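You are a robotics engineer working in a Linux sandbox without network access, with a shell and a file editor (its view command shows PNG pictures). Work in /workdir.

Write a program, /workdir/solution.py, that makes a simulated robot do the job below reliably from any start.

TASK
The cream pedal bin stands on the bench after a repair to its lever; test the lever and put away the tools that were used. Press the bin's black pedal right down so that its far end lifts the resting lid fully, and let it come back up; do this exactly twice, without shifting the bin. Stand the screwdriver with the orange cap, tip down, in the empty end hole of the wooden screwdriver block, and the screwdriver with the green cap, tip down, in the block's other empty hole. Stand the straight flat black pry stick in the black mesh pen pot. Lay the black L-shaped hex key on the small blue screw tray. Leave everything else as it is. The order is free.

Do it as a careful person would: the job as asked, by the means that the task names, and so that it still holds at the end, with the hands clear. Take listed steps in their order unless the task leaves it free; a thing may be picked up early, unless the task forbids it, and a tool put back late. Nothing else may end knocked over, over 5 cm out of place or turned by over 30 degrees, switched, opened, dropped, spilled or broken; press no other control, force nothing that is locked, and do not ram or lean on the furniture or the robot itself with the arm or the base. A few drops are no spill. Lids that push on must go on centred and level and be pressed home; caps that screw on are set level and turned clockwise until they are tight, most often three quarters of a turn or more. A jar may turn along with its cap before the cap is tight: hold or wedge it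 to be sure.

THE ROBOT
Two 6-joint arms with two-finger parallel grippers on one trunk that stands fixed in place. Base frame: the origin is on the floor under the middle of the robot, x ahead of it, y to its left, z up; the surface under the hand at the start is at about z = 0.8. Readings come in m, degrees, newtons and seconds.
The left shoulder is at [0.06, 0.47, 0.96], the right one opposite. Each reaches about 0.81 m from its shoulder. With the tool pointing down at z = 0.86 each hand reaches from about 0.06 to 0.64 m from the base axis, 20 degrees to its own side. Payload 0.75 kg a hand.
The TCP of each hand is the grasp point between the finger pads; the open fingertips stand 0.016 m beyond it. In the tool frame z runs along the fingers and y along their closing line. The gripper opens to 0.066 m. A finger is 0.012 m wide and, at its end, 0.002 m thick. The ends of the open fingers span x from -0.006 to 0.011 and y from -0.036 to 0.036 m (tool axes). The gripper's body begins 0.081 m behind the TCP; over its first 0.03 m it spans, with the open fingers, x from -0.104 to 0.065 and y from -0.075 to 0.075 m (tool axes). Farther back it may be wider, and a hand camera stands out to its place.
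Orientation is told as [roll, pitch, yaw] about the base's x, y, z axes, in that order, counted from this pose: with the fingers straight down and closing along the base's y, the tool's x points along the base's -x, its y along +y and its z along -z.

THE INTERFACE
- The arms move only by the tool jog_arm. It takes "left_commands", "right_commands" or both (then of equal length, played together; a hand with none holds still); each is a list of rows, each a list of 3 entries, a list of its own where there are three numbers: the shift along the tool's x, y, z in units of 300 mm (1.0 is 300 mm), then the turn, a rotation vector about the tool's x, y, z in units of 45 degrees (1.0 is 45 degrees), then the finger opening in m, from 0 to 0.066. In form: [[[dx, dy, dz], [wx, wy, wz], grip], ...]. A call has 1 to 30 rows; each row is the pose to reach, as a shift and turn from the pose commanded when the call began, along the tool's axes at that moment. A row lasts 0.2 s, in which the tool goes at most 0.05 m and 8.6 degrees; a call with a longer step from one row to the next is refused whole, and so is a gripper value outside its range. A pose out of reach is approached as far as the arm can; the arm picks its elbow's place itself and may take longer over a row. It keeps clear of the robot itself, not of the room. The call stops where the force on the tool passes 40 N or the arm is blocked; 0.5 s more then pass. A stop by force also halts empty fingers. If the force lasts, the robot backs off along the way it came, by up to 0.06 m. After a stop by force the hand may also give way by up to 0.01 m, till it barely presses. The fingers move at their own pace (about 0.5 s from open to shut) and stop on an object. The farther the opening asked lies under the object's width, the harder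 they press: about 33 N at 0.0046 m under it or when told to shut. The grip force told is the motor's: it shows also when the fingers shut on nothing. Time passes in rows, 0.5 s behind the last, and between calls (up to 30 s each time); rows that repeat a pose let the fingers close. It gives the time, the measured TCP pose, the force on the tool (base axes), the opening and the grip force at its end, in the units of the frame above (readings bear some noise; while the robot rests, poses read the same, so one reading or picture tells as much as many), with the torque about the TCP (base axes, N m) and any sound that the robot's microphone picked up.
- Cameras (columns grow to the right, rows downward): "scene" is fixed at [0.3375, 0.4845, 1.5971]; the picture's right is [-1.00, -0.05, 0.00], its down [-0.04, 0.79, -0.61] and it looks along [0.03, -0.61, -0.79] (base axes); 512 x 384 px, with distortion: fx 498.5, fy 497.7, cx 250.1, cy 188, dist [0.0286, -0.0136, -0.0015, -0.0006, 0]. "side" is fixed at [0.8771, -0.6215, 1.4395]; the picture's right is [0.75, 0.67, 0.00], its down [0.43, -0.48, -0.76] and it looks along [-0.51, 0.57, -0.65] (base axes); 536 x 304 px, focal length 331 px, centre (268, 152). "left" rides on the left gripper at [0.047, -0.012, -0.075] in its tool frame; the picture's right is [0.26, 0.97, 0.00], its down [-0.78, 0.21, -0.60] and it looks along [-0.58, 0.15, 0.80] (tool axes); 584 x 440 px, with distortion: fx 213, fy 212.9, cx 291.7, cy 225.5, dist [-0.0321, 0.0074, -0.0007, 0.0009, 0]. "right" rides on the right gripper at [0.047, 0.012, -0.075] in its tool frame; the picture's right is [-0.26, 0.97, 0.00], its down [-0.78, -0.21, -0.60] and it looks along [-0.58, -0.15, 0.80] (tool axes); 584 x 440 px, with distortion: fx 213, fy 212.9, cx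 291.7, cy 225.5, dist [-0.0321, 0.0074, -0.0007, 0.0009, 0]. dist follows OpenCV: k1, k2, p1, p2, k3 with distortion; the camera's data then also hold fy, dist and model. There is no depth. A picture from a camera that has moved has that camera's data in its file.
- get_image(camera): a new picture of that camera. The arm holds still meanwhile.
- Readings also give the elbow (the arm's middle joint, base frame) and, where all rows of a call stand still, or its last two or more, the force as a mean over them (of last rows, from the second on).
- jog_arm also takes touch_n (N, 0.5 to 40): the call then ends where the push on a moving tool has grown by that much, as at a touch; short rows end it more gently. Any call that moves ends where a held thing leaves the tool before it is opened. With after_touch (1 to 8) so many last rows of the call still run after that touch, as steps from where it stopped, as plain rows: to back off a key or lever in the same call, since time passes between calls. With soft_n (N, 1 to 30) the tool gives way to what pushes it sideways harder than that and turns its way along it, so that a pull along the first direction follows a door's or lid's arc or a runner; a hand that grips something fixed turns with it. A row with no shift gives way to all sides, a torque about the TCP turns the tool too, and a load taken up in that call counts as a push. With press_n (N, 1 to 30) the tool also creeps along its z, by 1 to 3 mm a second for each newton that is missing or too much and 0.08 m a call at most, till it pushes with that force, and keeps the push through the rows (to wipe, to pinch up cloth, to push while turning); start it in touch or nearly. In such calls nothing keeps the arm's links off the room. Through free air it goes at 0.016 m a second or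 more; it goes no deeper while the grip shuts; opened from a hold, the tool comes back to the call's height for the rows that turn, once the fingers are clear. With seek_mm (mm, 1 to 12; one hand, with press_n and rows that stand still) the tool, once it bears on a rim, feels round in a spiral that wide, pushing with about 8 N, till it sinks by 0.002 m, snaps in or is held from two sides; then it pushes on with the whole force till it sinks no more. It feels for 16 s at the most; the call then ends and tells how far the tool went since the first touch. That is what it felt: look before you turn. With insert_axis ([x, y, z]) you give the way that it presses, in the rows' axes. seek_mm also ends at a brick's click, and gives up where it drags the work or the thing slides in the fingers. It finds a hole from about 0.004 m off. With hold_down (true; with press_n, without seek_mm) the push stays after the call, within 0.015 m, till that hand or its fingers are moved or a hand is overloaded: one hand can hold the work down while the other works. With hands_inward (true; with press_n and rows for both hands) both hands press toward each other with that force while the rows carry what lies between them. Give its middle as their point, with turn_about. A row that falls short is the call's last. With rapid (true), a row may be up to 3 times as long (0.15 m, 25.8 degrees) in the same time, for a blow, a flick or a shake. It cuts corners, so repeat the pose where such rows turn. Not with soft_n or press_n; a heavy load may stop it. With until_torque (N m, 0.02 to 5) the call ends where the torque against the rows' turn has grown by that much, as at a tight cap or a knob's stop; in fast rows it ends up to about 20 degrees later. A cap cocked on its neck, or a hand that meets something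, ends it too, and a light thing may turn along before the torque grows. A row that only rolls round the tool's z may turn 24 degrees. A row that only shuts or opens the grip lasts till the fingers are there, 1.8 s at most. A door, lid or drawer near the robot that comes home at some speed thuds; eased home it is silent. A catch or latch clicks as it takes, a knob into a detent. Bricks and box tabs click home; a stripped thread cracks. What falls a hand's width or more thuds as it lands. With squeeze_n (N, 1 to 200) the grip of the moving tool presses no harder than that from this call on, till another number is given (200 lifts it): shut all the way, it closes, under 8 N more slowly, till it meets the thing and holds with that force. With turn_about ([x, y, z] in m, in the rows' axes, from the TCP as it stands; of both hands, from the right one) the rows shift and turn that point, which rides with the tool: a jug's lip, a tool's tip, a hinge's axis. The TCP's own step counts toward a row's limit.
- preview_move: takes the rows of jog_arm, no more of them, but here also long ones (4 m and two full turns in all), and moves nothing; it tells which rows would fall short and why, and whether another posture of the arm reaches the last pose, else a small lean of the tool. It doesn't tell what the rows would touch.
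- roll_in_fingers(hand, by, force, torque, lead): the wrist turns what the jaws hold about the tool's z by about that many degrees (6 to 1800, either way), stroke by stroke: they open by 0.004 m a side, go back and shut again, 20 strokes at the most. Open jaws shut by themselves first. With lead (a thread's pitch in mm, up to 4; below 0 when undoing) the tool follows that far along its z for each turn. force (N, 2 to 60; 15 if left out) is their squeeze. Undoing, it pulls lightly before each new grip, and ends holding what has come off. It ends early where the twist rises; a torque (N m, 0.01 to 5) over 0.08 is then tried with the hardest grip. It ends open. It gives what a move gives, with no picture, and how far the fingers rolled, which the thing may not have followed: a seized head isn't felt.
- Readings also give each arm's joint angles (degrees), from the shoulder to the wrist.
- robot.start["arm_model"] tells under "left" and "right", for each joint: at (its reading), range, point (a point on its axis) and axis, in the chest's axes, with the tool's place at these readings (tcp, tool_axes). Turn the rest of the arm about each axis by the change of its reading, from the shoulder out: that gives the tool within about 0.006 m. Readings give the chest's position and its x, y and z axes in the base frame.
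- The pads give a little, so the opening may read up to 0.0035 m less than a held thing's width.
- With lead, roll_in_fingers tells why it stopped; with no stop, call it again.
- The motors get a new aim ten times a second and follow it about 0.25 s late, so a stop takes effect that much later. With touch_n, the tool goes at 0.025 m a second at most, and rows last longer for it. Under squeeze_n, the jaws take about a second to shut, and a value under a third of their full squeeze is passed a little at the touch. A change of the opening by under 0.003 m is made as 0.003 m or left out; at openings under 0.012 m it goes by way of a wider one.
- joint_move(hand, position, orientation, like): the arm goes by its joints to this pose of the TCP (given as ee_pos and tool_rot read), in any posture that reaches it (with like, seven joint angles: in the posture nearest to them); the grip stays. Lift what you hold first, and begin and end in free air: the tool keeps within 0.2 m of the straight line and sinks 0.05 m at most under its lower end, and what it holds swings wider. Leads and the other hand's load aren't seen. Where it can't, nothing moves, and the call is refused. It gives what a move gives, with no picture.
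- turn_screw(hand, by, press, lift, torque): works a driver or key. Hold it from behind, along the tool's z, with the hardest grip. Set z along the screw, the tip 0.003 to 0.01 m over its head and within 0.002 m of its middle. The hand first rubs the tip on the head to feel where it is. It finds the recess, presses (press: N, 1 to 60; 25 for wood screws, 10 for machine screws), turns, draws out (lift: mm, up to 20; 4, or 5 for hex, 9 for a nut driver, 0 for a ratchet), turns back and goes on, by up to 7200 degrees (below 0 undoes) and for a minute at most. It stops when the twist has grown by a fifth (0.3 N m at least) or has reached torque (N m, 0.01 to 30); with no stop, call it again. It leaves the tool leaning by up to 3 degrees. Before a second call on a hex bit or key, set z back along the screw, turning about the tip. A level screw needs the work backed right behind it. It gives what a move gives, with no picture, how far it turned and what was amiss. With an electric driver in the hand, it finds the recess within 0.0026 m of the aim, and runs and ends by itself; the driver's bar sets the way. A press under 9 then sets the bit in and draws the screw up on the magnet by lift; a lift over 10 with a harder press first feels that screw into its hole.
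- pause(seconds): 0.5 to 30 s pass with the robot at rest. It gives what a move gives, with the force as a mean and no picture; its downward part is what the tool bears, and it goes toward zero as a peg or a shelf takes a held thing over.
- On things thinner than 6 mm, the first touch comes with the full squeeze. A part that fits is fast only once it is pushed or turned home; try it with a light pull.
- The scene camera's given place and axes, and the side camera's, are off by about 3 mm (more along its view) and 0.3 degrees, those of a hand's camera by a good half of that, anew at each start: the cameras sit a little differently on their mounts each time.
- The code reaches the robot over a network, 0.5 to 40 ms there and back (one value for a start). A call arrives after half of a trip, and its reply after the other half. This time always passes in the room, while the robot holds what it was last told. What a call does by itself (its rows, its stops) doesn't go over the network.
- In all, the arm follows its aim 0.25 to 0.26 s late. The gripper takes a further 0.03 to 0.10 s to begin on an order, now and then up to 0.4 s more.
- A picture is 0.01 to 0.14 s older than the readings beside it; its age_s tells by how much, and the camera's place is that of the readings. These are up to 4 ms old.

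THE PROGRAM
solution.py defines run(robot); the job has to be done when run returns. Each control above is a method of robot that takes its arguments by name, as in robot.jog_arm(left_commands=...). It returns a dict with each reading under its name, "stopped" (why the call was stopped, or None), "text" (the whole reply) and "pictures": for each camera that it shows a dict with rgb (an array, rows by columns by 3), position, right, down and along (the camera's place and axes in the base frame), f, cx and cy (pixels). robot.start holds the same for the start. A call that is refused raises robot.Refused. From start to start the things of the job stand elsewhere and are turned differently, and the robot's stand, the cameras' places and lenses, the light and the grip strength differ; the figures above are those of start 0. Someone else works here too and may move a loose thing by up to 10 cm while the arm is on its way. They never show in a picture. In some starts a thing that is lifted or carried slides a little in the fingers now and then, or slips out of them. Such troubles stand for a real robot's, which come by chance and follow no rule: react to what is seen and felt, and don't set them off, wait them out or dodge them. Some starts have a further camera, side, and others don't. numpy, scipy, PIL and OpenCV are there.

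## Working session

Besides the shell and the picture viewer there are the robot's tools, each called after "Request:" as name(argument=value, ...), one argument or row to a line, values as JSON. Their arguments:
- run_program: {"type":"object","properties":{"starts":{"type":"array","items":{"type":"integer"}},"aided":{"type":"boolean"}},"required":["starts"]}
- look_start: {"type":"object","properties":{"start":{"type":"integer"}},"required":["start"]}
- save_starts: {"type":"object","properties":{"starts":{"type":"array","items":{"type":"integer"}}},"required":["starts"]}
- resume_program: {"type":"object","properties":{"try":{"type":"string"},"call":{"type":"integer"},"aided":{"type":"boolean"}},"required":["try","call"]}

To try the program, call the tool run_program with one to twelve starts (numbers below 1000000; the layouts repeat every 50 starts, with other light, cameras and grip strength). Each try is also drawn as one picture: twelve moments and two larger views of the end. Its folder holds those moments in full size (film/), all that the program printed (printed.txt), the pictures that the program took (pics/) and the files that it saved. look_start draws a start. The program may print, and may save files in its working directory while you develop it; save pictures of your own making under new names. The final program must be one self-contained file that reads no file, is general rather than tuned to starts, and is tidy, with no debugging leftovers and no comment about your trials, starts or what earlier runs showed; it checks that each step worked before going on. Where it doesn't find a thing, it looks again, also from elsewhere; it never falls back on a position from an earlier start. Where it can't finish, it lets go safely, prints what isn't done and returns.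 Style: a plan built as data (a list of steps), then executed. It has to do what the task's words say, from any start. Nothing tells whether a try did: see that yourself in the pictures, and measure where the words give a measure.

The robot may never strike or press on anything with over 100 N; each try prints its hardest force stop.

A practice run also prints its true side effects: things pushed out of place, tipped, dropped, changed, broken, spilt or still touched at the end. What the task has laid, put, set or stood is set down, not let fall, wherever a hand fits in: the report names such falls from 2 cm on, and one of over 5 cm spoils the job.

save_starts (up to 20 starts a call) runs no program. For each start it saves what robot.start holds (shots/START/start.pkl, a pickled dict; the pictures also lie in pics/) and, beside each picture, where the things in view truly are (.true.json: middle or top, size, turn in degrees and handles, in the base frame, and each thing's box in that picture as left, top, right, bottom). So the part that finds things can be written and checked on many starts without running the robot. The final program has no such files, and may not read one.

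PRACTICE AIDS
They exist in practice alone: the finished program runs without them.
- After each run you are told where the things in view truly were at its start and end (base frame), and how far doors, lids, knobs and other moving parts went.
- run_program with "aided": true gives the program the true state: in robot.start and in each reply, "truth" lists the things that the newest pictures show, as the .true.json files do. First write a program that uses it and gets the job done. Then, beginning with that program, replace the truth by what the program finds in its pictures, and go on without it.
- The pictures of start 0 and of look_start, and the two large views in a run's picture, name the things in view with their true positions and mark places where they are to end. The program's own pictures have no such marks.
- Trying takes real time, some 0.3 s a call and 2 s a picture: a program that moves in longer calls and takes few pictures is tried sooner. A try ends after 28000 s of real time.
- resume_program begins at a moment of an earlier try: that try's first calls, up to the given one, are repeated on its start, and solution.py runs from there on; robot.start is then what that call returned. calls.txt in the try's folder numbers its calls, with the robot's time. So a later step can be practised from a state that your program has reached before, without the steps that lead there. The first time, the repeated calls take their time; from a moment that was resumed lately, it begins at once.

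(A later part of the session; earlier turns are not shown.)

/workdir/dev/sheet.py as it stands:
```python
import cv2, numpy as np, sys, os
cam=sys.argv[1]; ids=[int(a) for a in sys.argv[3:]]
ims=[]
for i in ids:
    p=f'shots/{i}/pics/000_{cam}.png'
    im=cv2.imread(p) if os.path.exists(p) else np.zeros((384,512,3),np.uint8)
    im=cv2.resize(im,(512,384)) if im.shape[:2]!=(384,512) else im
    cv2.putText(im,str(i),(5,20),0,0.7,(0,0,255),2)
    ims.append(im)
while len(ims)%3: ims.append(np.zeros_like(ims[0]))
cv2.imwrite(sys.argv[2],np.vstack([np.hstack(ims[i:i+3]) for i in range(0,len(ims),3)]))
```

View /workdir/dev/s0.png

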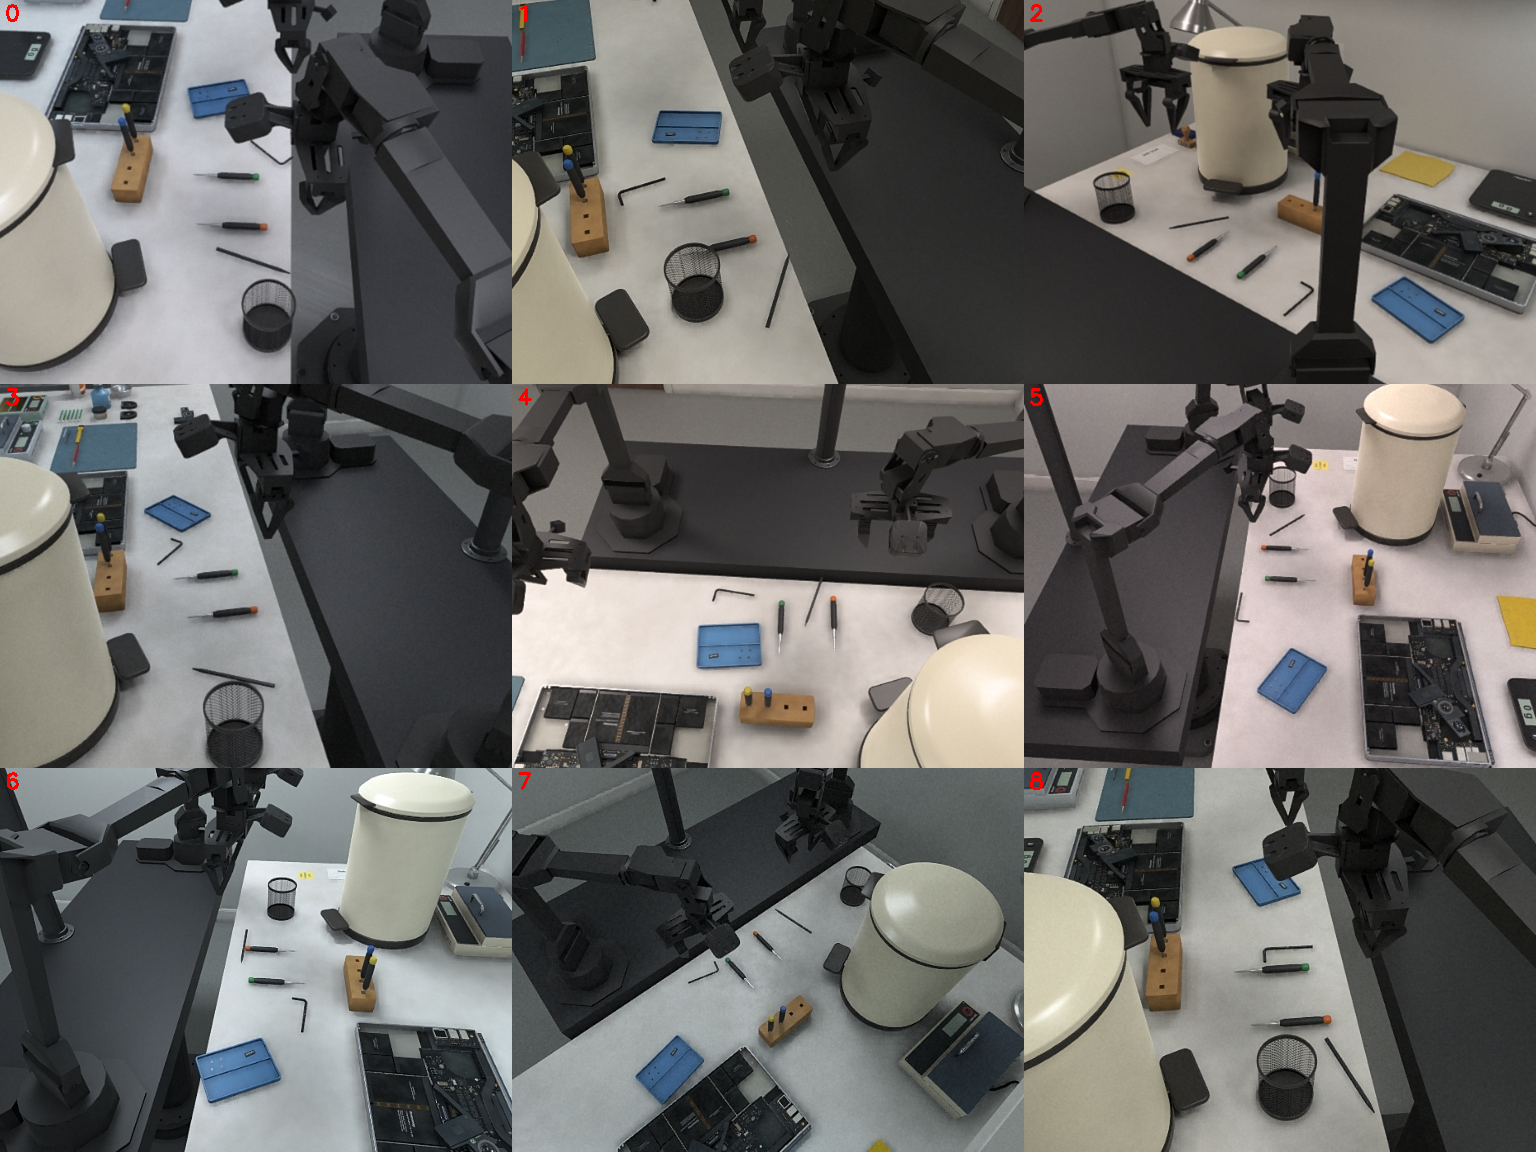

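View /workdir/dev/s1.png

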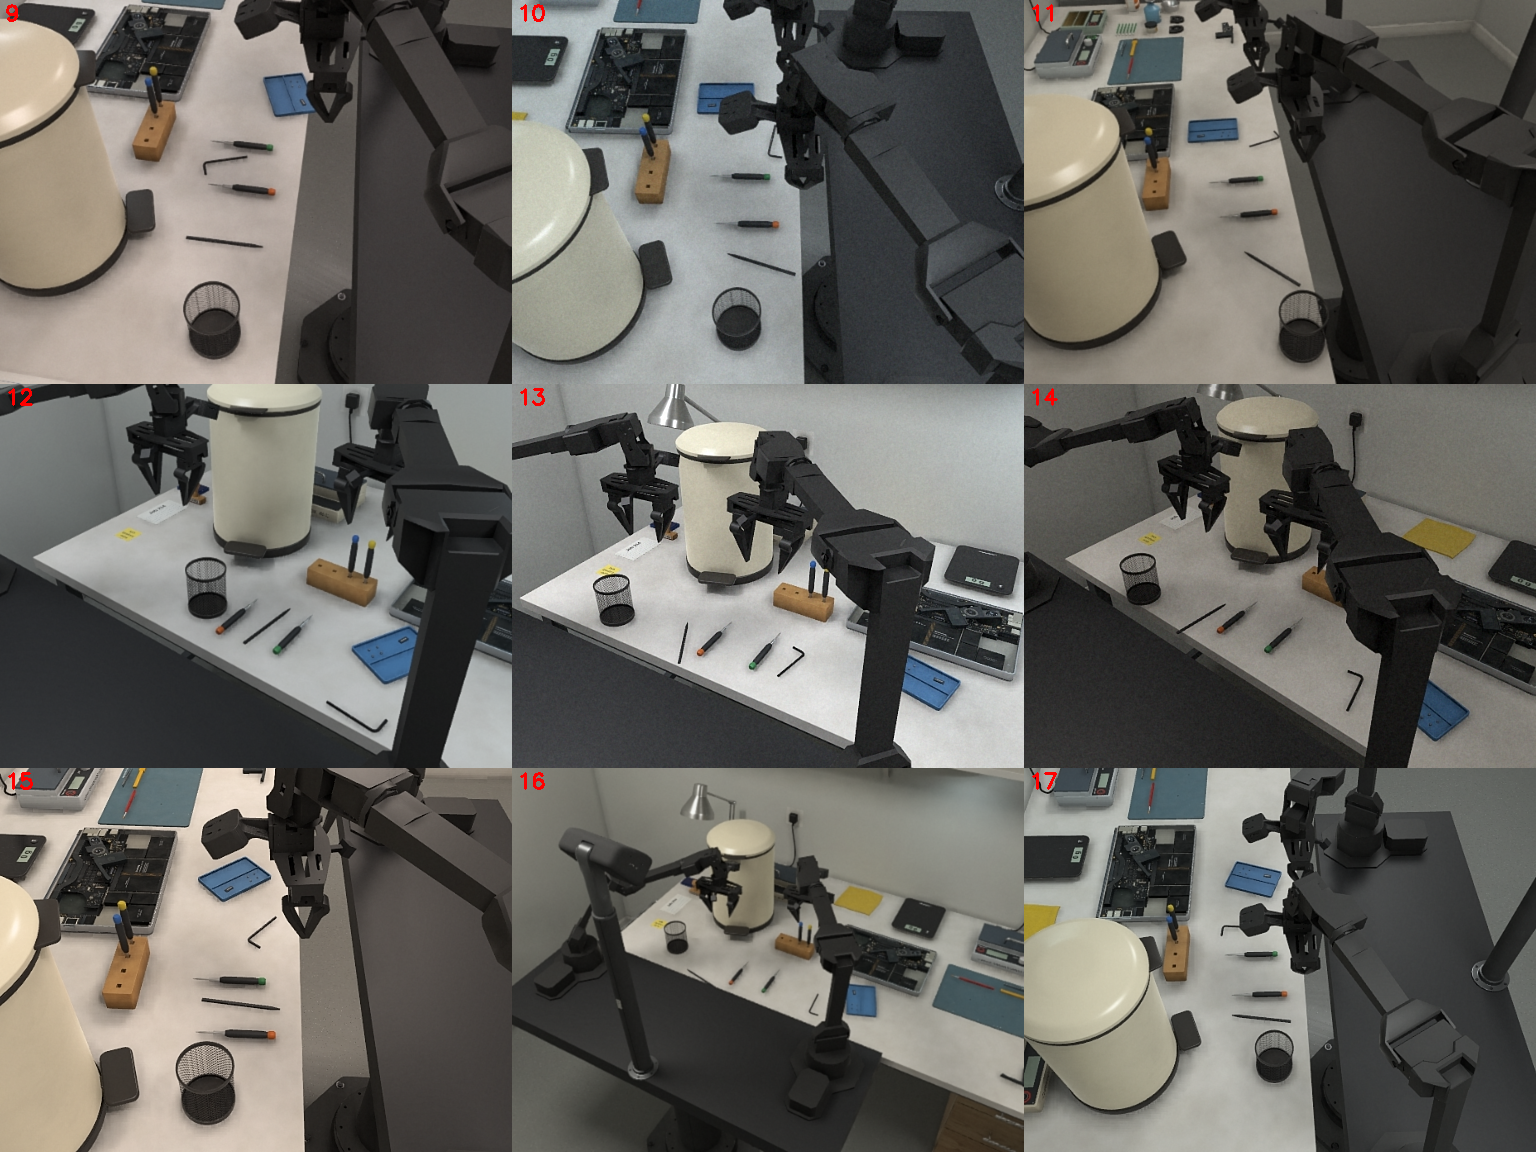

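Request:
save_starts(
  starts=[40,41,42,43,44,45,46,47,48,49,50,51,52,53,54,100,1002,77777],
)

```text
shots/40: start.pkl, pics/000_scene.true.json, pics/000_right.true.json, pics/000_left.true.json, pics/000_side.true.json
shots/41: start.pkl, pics/000_scene.true.json, pics/000_right.true.json, pics/000_left.true.json, pics/000_side.true.json
shots/42: start.pkl, pics/000_scene.true.json, pics/000_right.true.json, pics/000_left.true.json, pics/000_side.true.json
shots/43: start.pkl, pics/000_scene.true.json, pics/000_right.true.json, pics/000_left.true.json, pics/000_side.true.json
shots/44: start.pkl, pics/000_scene.true.json, pics/000_right.true.json, pics/000_left.true.json, pics/000_side.true.json
shots/45: start.pkl, pics/000_scene.true.json, pics/000_right.true.json, pics/000_left.true.json, pics/000_side.true.json
shots/46: start.pkl, pics/000_scene.true.json, pics/000_right.true.json, pics/000_left.true.json, pics/000_side.true.json
shots/47: start.pkl, pics/000_scene.true.json, pics/000_right.true.json, pics/000_left.true.json, pics/000_side.true.json
shots/48: start.pkl, pics/000_scene.true.json, pics/000_right.true.json, pics/000_left.true.json, pics/000_side.true.json
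shots/49: start.pkl, pics/000_scene.true.json, pics/000_right.true.json, pics/000_left.true.json, pics/000_side.true.json
shots/50: start.pkl, pics/000_scene.true.json, pics/000_right.true.json, pics/000_left.true.json, pics/000_side.true.json
shots/51: start.pkl, pics/000_scene.true.json, pics/000_right.true.json, pics/000_left.true.json, pics/000_side.true.json
shots/52: start.pkl, pics/000_scene.true.json, pics/000_right.true.json, pics/000_left.true.json, pics/000_side.true.json
shots/53: start.pkl, pics/000_scene.true.json, pics/000_right.true.json, pics/000_left.true.json, pics/000_side.true.json
shots/54: start.pkl, pics/000_scene.true.json, pics/000_right.true.json, pics/000_left.true.json, pics/000_side.true.json
shots/100: start.pkl, pics/000_scene.true.json, pics/000_right.true.json, pics/000_left.true.json, pics/000_side.true.json
shots/1002: start.pkl, pics/000_scene.true.json, pics/000_right.true.json, pics/000_left.true.json, pics/000_side.true.json
shots/77777: start.pkl, pics/000_scene.true.json, pics/000_right.true.json, pics/000_left.true.json, pics/000_side.true.json
```

```bash
cd /workdir; cat > dev/truth.py <<'E'
import json,glob,pickle,os
def truth(i):
    T={}
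    for f in glob.glob(f'/workdir/shots/{i}/pics/*.true.json'):
        for t in json.load(open(f))['things']: T[t['name']]=t
    return T
def start(i): return pickle.load(open(f'/workdir/shots/{i}/start.pkl','rb'))
IDS=sorted(int(a) for a in os.listdir('/workdir/shots'))
E
python3 - <<'E'
import sys; sys.path.insert(0,'dev')
from truth import *
names=set()
for i in IDS:
    T=truth(i); d=start(i); names|=set(T)
    def s(n):
        if n not in T: return '-'
        t=T[n]; c=t.get('centre',t.get('top'))
        return f"{c[0]:.2f},{c[1]:5.2f},{t.get('yaw',0):4.0f}"
    print(i,'side' in d['pictures'], 'or',s('star driver'),'gr',s('five point driver'),'blk',s('driver block'),'ped',s('pedal')[:10],'st',s('nylon pry stick'),'pot',s('pen pot')[:10],'hex',s('hex key'),'tr',s('screw tray'), [round(float(x),2) for x in d['pictures']['scene']['position']])
print(names)
for n in names:
    for i in IDS:
        T=truth(i)
        if n in T: print(i,{k:v for k,v in T[n].items() if k!='box'}); break
E
python3 dev/sheet.py side dev/s0.png 0 1 2 3 4 5 6 7 8 9 10 11
```

```text
0 True or 0.40,-0.03, -90 gr 0.42,-0.15, -90 blk 0.61,-0.15, -90 ped 0.57, 0.08 st 0.36, 0.04, 162 pot 0.33, 0.17 hex 0.33,-0.23, 136 tr 0.46,-0.38,-163 [0.34, 0.48, 1.6]
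1 True or 0.40, 0.02, -90 gr 0.42,-0.10, -90 blk 0.61,-0.10, -90 ped 0.57, 0.13 st 0.33, 0.12,-122 pot 0.46, 0.11 hex 0.51,-0.15,   8 tr 0.40,-0.31, -18 [0.47, 0.51, 1.5]
2 True or 0.30,-0.03, -90 gr 0.32,-0.15, -90 blk 0.51,-0.15, -90 ped 0.47, 0.08 st 0.35, 0.05, 146 pot 0.26, 0.23 hex 0.28,-0.27,  -4 tr 0.39,-0.47,-106 [-0.32, -0.66, 1.46]
3 True or 0.35, 0.07, -90 gr 0.37,-0.05, -90 blk 0.56,-0.05, -90 ped 0.52, 0.18 st 0.35, 0.22, -25 pot 0.37, 0.35 hex 0.45,-0.16,-129 tr 0.42,-0.31, 129 [0.41, 0.77, 1.45]
4 True or 0.30, 0.02, -90 gr 0.32,-0.10, -90 blk - ped 0.47, 0.13 st 0.25,-0.03, -17 pot 0.28, 0.24 hex 0.25,-0.21, -97 tr 0.37,-0.21, -84 [0.76, -0.11, 1.68]
5 True or 0.35, 0.02, -90 gr 0.37,-0.10, -90 blk 0.56,-0.10, -90 ped 0.52, 0.13 st 0.35, 0.13,  46 pot 0.33, 0.25 hex 0.26,-0.20, -92 tr 0.39,-0.41,  59 [0.39, -1.06, 1.79]
6 True or 0.35, 0.02, -90 gr 0.37,-0.10, -90 blk 0.56,-0.10, -90 ped 0.52, 0.13 st 0.28, 0.04, -90 pot 0.37, 0.21 hex 0.42,-0.19,  83 tr 0.31,-0.34,  25 [0.37, -0.77, 1.44]
7 True or 0.30,-0.03, -90 gr 0.32,-0.15, -90 blk 0.51,-0.15, -90 ped 0.47, 0.08 st 0.28, 0.09,-170 pot 0.33, 0.30 hex 0.24,-0.23,  75 tr 0.41,-0.45,  99 [0.74, -0.42, 1.74]
8 True or 0.35,-0.03, -90 gr 0.37,-0.15, -90 blk 0.56,-0.15, -90 ped 0.52, 0.08 st 0.27, 0.07, 110 pot 0.37, 0.10 hex 0.34,-0.19,  -1 tr 0.36,-0.41, 111 [0.43, 0.48, 1.5]
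9 True or 0.40, 0.02, -90 gr 0.42,-0.10, -90 blk 0.61,-0.10, -90 ped 0.57, 0.13 st 0.41, 0.15,-179 pot 0.39, 0.32 hex 0.45,-0.04,  20 tr 0.34,-0.29, 110 [0.29, 0.63, 1.54]
10 True or 0.35, 0.07, -90 gr 0.37,-0.05, -90 blk 0.56,-0.05, -90 ped 0.52, 0.18 st 0.32, 0.16, -17 pot 0.36, 0.28 hex 0.29,-0.15,  80 tr 0.42,-0.29,   2 [0.31, 0.54, 1.65]
11 True or 0.35, 0.02, -90 gr 0.37,-0.10, -90 blk 0.56,-0.10, -90 ped 0.52, 0.13 st 0.32, 0.17, -44 pot 0.28, 0.34 hex 0.29,-0.27,-161 tr 0.42,-0.33,  -1 [0.37, 0.72, 1.53]
12 True or 0.35,-0.03, -90 gr 0.37,-0.15, -90 blk 0.56,-0.15, -90 ped 0.52, 0.08 st 0.37,-0.09,  -6 pot 0.34, 0.04 hex 0.27,-0.33, -96 tr 0.44,-0.33, -27 [-0.28, -0.52, 1.46]
13 True or 0.35,-0.03, -90 gr 0.37,-0.15, -90 blk 0.56,-0.15, -90 ped 0.52, 0.08 st 0.31, 0.03,  30 pot 0.30, 0.23 hex 0.37,-0.20, -12 tr 0.45,-0.46,-103 [-0.34, -0.54, 1.51]
14 True or 0.35, 0.02, -90 gr 0.37,-0.10, -90 blk 0.56,-0.10, -90 ped 0.52, 0.13 st 0.30, 0.09,  -6 pot 0.27, 0.26 hex 0.33,-0.29,  11 tr 0.39,-0.41,  75 [-0.24, -0.55, 1.53]
15 True or 0.40, 0.17, -90 gr 0.42, 0.05, -90 blk 0.61, 0.05, -90 ped 0.57, 0.28 st 0.40, 0.10, 174 pot 0.43, 0.29 hex 0.36,-0.09,  52 tr 0.43,-0.27,  41 [0.36, 0.67, 1.51]
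16 True or 0.30,-0.03, -90 gr 0.32,-0.15, -90 blk 0.51,-0.15, -90 ped 0.47, 0.08 st 0.21, 0.08,  78 pot 0.32, 0.25 hex 0.29,-0.34,-176 tr 0.38,-0.46,  21 [-0.86, -0.75, 2.11]
17 True or 0.35, 0.02, -90 gr 0.37,-0.10, -90 blk 0.56,-0.10, -90 ped 0.52, 0.13 st 0.35, 0.08,  -8 pot 0.32, 0.20 hex 0.41,-0.18,  -5 tr 0.37,-0.36, 161 [0.33, 0.67, 1.9]
18 True or 0.35, 0.12, -90 gr 0.37, 0.00, -90 blk 0.56, 0.00, -90 ped 0.52, 0.23 st 0.38, 0.22,-104 pot 0.39, 0.39 hex 0.40,-0.12,-100 tr 0.33,-0.29,   4 [0.32, -0.68, 1.47]
19 True or 0.40, 0.02, -90 gr 0.42,-0.10, -90 blk 0.61,-0.10, -90 ped 0.57, 0.13 st 0.37,-0.04, -18 pot 0.35, 0.17 hex 0.44,-0.16, 158 tr 0.48,-0.37, 163 [0.9, -0.11, 1.66]
20 True or 0.35, 0.02, -90 gr 0.37,-0.10, -90 blk 0.56,-0.10, -90 ped 0.52, 0.13 st 0.29, 0.13,  11 pot 0.37, 0.30 hex 0.43,-0.23, -69 tr 0.36,-0.37, 155 [0.49, 0.68, 1.49]
21 True or 0.30,-0.03, -90 gr 0.32,-0.15, -90 blk - ped 0.47, 0.08 st 0.25, 0.07, -12 pot 0.36, 0.25 hex 0.32,-0.10, 174 tr 0.28,-0.33,-162 [-0.29, -0.6, 1.42]
22 True or 0.35,-0.03, -90 gr 0.37,-0.15, -90 blk 0.56,-0.15, -90 ped 0.52, 0.08 st 0.35, 0.07, -68 pot 0.33, 0.22 hex 0.27,-0.22,-116 tr 0.31,-0.34,  -2 [0.49, 0.58, 1.47]
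23 True or 0.30, 0.07, -90 gr 0.32,-0.05, -90 blk 0.51,-0.05, -90 ped 0.47, 0.18 st 0.29, 0.18,-124 pot 0.28, 0.38 hex 0.37,-0.16,  61 tr 0.36,-0.34,-107 [0.7, -0.35, 1.72]
24 True or 0.35, 0.02, -90 gr 0.37,-0.10, -90 blk 0.56,-0.10, -90 ped 0.52, 0.13 st 0.34, 0.14,   7 pot 0.37, 0.24 hex 0.43,-0.21,  19 tr 0.45,-0.40, 168 [0.75, -0.41, 1.71]
25 True or 0.35, 0.12, -90 gr 0.37, 0.00, -90 blk 0.56, 0.00, -90 ped 0.52, 0.23 st 0.29, 0.19, 153 pot 0.34, 0.35 hex 0.40,-0.12,-150 tr 0.41,-0.27,  83 [0.44, 0.78, 1.44]
26 True or 0.35, 0.02, -90 gr 0.37,-0.10, -90 blk 0.56,-0.10, -90 ped 0.52, 0.13 st 0.27,-0.07, -87 pot 0.37, 0.23 hex 0.34,-0.17, 141 tr 0.36,-0.37, 159 [0.46, 0.66, 1.41]
27 True or 0.35, 0.02, -90 gr 0.37,-0.10, -90 blk 0.56,-0.10, -90 ped 0.52, 0.13 st 0.31, 0.14,  91 pot 0.33, 0.36 hex 0.29,-0.24,-154 tr 0.41,-0.40,  38 [0.36, 0.75, 1.53]
28 True or 0.40, 0.02, -90 gr 0.42,-0.10, -90 blk - ped 0.57, 0.13 st 0.39, 0.06,   3 pot 0.34, 0.35 hex 0.36,-0.19,-173 tr 0.44,-0.30,  -3 [0.87, -0.14, 1.68]
29 True or 0.35, 0.12, -90 gr 0.37, 0.00, -90 blk 0.56, 0.00, -90 ped 0.52, 0.23 st 0.38, 0.20,-175 pot 0.42, 0.36 hex 0.28,-0.07, 170 tr 0.41,-0.26,  60 [0.28, 1.04, 1.71]
30 True or 0.35, 0.02, -90 gr 0.37,-0.10, -90 blk 0.56,-0.10, -90 ped 0.52, 0.13 st 0.30,-0.03, 166 pot 0.32, 0.35 hex 0.45,-0.25,  -1 tr 0.36,-0.41,  -1 [0.29, 0.76, 1.45]
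31 True or 0.35, 0.02, -90 gr 0.37,-0.10, -90 blk 0.56,-0.10, -90 ped 0.52, 0.13 st 0.28, 0.15, -89 pot 0.37, 0.33 hex 0.31,-0.17,  -8 tr 0.34,-0.32,   3 [0.31, 0.74, 1.43]
32 True or 0.35, 0.02, -90 gr 0.37,-0.10, -90 blk 0.56,-0.10, -90 ped 0.52, 0.13 st 0.29,-0.01,   5 pot 0.43, 0.14 hex 0.29,-0.26,   2 tr 0.45,-0.41, -98 [0.85, -0.17, 1.66]
33 True or 0.35,-0.03, -90 gr 0.37,-0.15, -90 blk 0.56,-0.15, -90 ped 0.52, 0.08 st 0.27, 0.06, 113 pot 0.43, 0.09 hex 0.40,-0.29,  -4 tr 0.46,-0.41, -83 [0.4, 0.47, 1.54]
34 True or 0.35, 0.02, -90 gr 0.37,-0.10, -90 blk 0.56,-0.10, -90 ped 0.52, 0.13 st 0.32, 0.10, 150 pot 0.29, 0.30 hex 0.44,-0.21,  -5 tr 0.28,-0.31,  97 [0.37, -0.74, 1.43]
35 True or 0.35,-0.03, -90 gr 0.37,-0.15, -90 blk 0.56,-0.15, -90 ped 0.52, 0.08 st 0.30, 0.06, -41 pot 0.37, 0.19 hex 0.41,-0.31, 147 tr 0.37,-0.46, -10 [0.35, 0.59, 1.47]
36 True or 0.35, 0.12, -90 gr 0.37, 0.00, -90 blk 0.56, 0.00, -90 ped 0.52, 0.23 st 0.28, 0.14, -90 pot 0.39, 0.23 hex 0.28,-0.18, -31 tr 0.44,-0.26,  38 [0.82, 0.02, 1.66]
37 True or 0.35, 0.02, -90 gr 0.37,-0.10, -90 blk 0.56,-0.10, -90 ped 0.52, 0.13 st 0.32, 0.10, -18 pot 0.32, 0.20 hex 0.27,-0.19, 116 tr 0.36,-0.37,  33 [0.46, 0.58, 1.47]
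38 True or 0.35, 0.02, -90 gr 0.37,-0.10, -90 blk 0.56,-0.10, -90 ped 0.52, 0.13 st 0.34, 0.09,   3 pot 0.37, 0.18 hex 0.27,-0.26, 105 tr 0.44,-0.20,  93 [0.67, -0.4, 1.57]
39 True or 0.35, 0.07, -90 gr 0.37,-0.05, -90 blk 0.56,-0.05, -90 ped 0.52, 0.18 st 0.26, 0.10,  86 pot 0.36, 0.18 hex 0.29,-0.18,  48 tr 0.34,-0.33,  15 [0.44, -0.79, 1.39]
40 True or 0.30, 0.07, -90 gr 0.32,-0.05, -90 blk 0.51,-0.05, -90 ped 0.47, 0.18 st 0.29, 0.19,  83 pot 0.29, 0.40 hex 0.26,-0.13, 111 tr 0.33,-0.29, 149 [0.07, 1.1, 1.63]
41 True or 0.30, 0.07, -90 gr 0.32,-0.05, -90 blk 0.51,-0.05, -90 ped 0.47, 0.18 st 0.26, 0.15,-127 pot 0.33, 0.29 hex 0.37,-0.15,  72 tr 0.39,-0.29,  87 [0.78, -0.2, 1.65]
42 True or 0.40,-0.03, -90 gr 0.42,-0.15, -90 blk 0.61,-0.15, -90 ped 0.57, 0.08 st 0.42, 0.03,-152 pot 0.33, 0.15 hex 0.33,-0.30, -77 tr 0.46,-0.39,-122 [0.88, -0.59, 1.49]
43 True or 0.35, 0.12, -90 gr 0.37, 0.00, -90 blk 0.56, 0.00, -90 ped 0.52, 0.23 st 0.29, 0.09,   3 pot 0.27, 0.30 hex 0.32,-0.12, 106 tr 0.36,-0.27, 129 [0.37, 0.72, 1.43]
44 True or 0.35, 0.02, -90 gr 0.37,-0.10, -90 blk 0.56,-0.10, -90 ped 0.52, 0.13 st 0.31, 0.12,  -3 pot 0.35, 0.30 hex 0.28,-0.21,   8 tr 0.41,-0.33,  74 [0.42, 0.67, 1.54]
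45 True or 0.35, 0.12, -90 gr 0.37, 0.00, -90 blk 0.56, 0.00, -90 ped 0.52, 0.23 st 0.32, 0.05,-172 pot 0.31, 0.35 hex 0.41,-0.07, -19 tr 0.41,-0.29, -44 [0.39, 0.8, 1.41]
46 True or 0.35, 0.12, -90 gr 0.37, 0.00, -90 blk 0.56, 0.00, -90 ped 0.52, 0.23 st 0.32, 0.18,-160 pot 0.39, 0.41 hex 0.29,-0.12,  41 tr 0.39,-0.31,  31 [0.82, -0.39, 1.64]
47 True or 0.35, 0.02, -90 gr 0.37,-0.10, -90 blk 0.56,-0.10, -90 ped 0.52, 0.13 st 0.36, 0.07,  -2 pot 0.28, 0.16 hex 0.40,-0.26, -76 tr 0.39,-0.38,-173 [0.83, -0.24, 1.63]
48 True or 0.35, 0.07, -90 gr 0.37,-0.05, -90 blk 0.56,-0.05, -90 ped 0.52, 0.18 st 0.40, 0.17, 107 pot 0.31, 0.38 hex 0.37,-0.10,-176 tr 0.37,-0.35,  48 [0.31, 0.82, 1.42]
49 True or 0.35,-0.03, -90 gr 0.37,-0.15, -90 blk 0.56,-0.15, -90 ped 0.52, 0.08 st 0.31, 0.11,-159 pot 0.41, 0.23 hex 0.28,-0.21,-174 tr 0.43,-0.29, 100 [0.43, 0.69, 1.41]
50 True or 0.40,-0.03, -90 gr 0.42,-0.15, -90 blk - ped 0.57, 0.08 st 0.36, 0.04, 162 pot 0.33, 0.17 hex 0.33,-0.23, 136 tr 0.46,-0.38,-163 [0.38, 0.81, 1.76]
51 True or 0.40, 0.02, -90 gr 0.42,-0.10, -90 blk 0.61,-0.10, -90 ped 0.57, 0.13 st 0.33, 0.12,-122 pot 0.46, 0.11 hex 0.51,-0.15,   8 tr 0.40,-0.31, -18 [0.84, -0.13, 1.63]
52 True or 0.30,-0.03, -90 gr 0.32,-0.15, -90 blk 0.51,-0.15, -90 ped 0.47, 0.08 st 0.35, 0.05, 146 pot 0.26, 0.23 hex 0.28,-0.27,  -4 tr 0.39,-0.47,-106 [0.23, 0.98, 1.62]
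53 True or 0.35, 0.07, -90 gr 0.37,-0.05, -90 blk 0.56,-0.05, -90 ped 0.52, 0.18 st 0.35, 0.22, -25 pot 0.37, 0.35 hex 0.45,-0.16,-129 tr 0.42,-0.31, 129 [0.39, 0.8, 1.41]
54 True or 0.30, 0.02, -90 gr 0.32,-0.10, -90 blk - ped 0.47, 0.13 st 0.25,-0.03, -17 pot 0.28, 0.24 hex 0.25,-0.21, -97 tr 0.37,-0.21, -84 [-0.16, -0.55, 1.58]
100 True or 0.40,-0.03, -90 gr 0.42,-0.15, -90 blk 0.61,-0.15, -90 ped 0.57, 0.08 st 0.36, 0.04, 162 pot 0.33, 0.17 hex 0.33,-0.23, 136 tr 0.46,-0.38,-163 [0.52, 0.82, 1.73]
1002 True or 0.30,-0.03, -90 gr 0.32,-0.15, -90 blk 0.51,-0.15, -90 ped 0.47, 0.08 st 0.35, 0.05, 146 pot 0.26, 0.23 hex 0.28,-0.27,  -4 tr 0.39,-0.47,-106 [0.66, -0.5, 1.74]
77777 True or 0.35, 0.02, -90 gr 0.37,-0.10, -90 blk 0.56,-0.10, -90 ped 0.52, 0.13 st 0.31, 0.14,  91 pot 0.33, 0.36 hex 0.29,-0.24,-154 tr 0.41,-0.40,  38 [0.29, 0.76, 1.51]
{'cross driver', 'board screw', 'star driver', 'pedal bin lid', 'fault note', 'battery link', 'pen pot', 'driver block', 'left-channel speaker', 'flat driver', "orange driver's hole", 'laptop lid', 'screw tray', 'laptop', 'hex key', 'nylon pry stick', 'logic board', 'pedal', "green driver's hole", 'five point driver', 'pedal bin'}
0 {'name': 'cross driver', 'centre': [0.611, -0.168, 0.872], 'size': [0.014, 0.014, 0.135], 'yaw': -90.0, 'tilt': 1, 'foot_top_z': [0.805, 0.94]}
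22 {'name': 'board screw', 'centre': [0.266, -0.305, 0.805], 'size': [0.005, 0.005, 0.005], 'yaw': 78.0, 'tilt': 180, 'foot_top_z': [0.803, 0.808]}
0 {'name': 'star driver', 'centre': [0.402, -0.03, 0.807], 'size': [0.014, 0.014, 0.135], 'yaw': -90.0, 'tilt': 90, 'foot_top_z': [0.8, 0.814]}
0 {'name': 'pedal bin lid', 'centre': [0.709, 0.129, 1.163], 'handles': [[0.581, 0.083, 1.151]], 'moves': 'turns', 'axis': [-0.34, 0.94, 0.0], 'pivot': [0.827, 0.173, 1.149], 'now': -0.0, 'shut_open': [0.0, 94.0]}
18 {'name': 'fault note', 'centre': [0.45, 0.55, 0.8], 'size': [0.05, 0.05, 0.0], 'yaw': -90.0, 'tilt': 0, 'foot_top_z': [0.8, 0.8]}
0 {'name': 'battery link', 'centre': [0.429, -0.415, 0.804], 'size': [0.021, 0.008, 0.002], 'yaw': -155.0, 'tilt': 0, 'foot_top_z': [0.803, 0.805]}
0 {'name': 'pen pot', 'centre': [0.329, 0.165, 0.849], 'size': [0.08, 0.08, 0.098], 'yaw': -157.0, 'tilt': 0, 'foot_top_z': [0.8, 0.898]}
0 {'name': 'driver block', 'centre': [0.61, -0.15, 0.821], 'size': [0.144, 0.052, 0.042], 'yaw': -90.0, 'tilt': 0, 'foot_top_z': [0.8, 0.842]}
4 {'name': 'left-channel speaker', 'centre': [0.634, -0.453, 0.825], 'size': [0.188, 0.072, 0.011], 'yaw': -59.0, 'tilt': 0, 'foot_top_z': [0.819, 0.831]}
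0 {'name': 'flat driver', 'centre': [0.611, -0.204, 0.872], 'size': [0.014, 0.014, 0.135], 'yaw': -90.0, 'tilt': 1, 'foot_top_z': [0.805, 0.94]}
0 {'name': "orange driver's hole", 'top': [0.61, -0.096, 0.805], 'size': [0.008, 0.008], 'yaw': -90.0}
4 {'name': 'laptop lid', 'centre': [0.611, -0.4, 0.802], 'handles': [[0.489, -0.4, 0.802]], 'moves': 'turns', 'axis': [0.0, -1.0, 0.0], 'pivot': [0.733, -0.4, 0.808], 'now': -0.0, 'shut_open': [0.0, 125.0]}
0 {'name': 'screw tray', 'centre': [0.455, -0.382, 0.804], 'size': [0.14, 0.1, 0.009], 'yaw': -163.0, 'tilt': 0, 'foot_top_z': [0.8, 0.809]}
2 {'name': 'laptop', 'centre': [0.613, -0.45, 0.813], 'size': [0.362, 0.248, 0.017], 'yaw': -90.0, 'tilt': 0, 'foot_top_z': [0.804, 0.821]}
0 {'name': 'hex key', 'centre': [0.332, -0.23, 0.802], 'size': [0.095, 0.036, 0.005], 'yaw': 136.0, 'tilt': 0, 'foot_top_z': [0.8, 0.805], 'handles': [[0.349, -0.226, 0.802]]}
0 {'name': 'nylon pry stick', 'centre': [0.359, 0.04, 0.802], 'size': [0.142, 0.006, 0.004], 'yaw': 162.0, 'tilt': 0, 'foot_top_z': [0.8, 0.804]}
21 {'name': 'logic board', 'centre': [0.669, -0.474, 0.814], 'size': [0.305, 0.112, 0.013], 'yaw': -90.0, 'tilt': 0, 'foot_top_z': [0.808, 0.82]}
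0 {'name': 'pedal', 'centre': [0.569, 0.079, 0.839], 'handles': [[0.566, 0.078, 0.844]], 'moves': 'turns', 'axis': [0.34, -0.94, 0.0], 'pivot': [0.799, 0.162, 0.836], 'now': -0.0, 'shut_open': [0.0, 6.0]}
0 {'name': "green driver's hole", 'top': [0.61, -0.132, 0.805], 'size': [0.008, 0.008], 'yaw': -90.0}
0 {'name': 'five point driver', 'centre': [0.422, -0.15, 0.807], 'size': [0.014, 0.014, 0.135], 'yaw': -90.0, 'tilt': 90, 'foot_top_z': [0.8, 0.814]}
2 {'name': 'pedal bin', 'centre': [0.61, 0.13, 0.972], 'size': [0.25, 0.25, 0.345], 'yaw': -70.0, 'tilt': 0, 'foot_top_z': [0.8, 1.145]}
```

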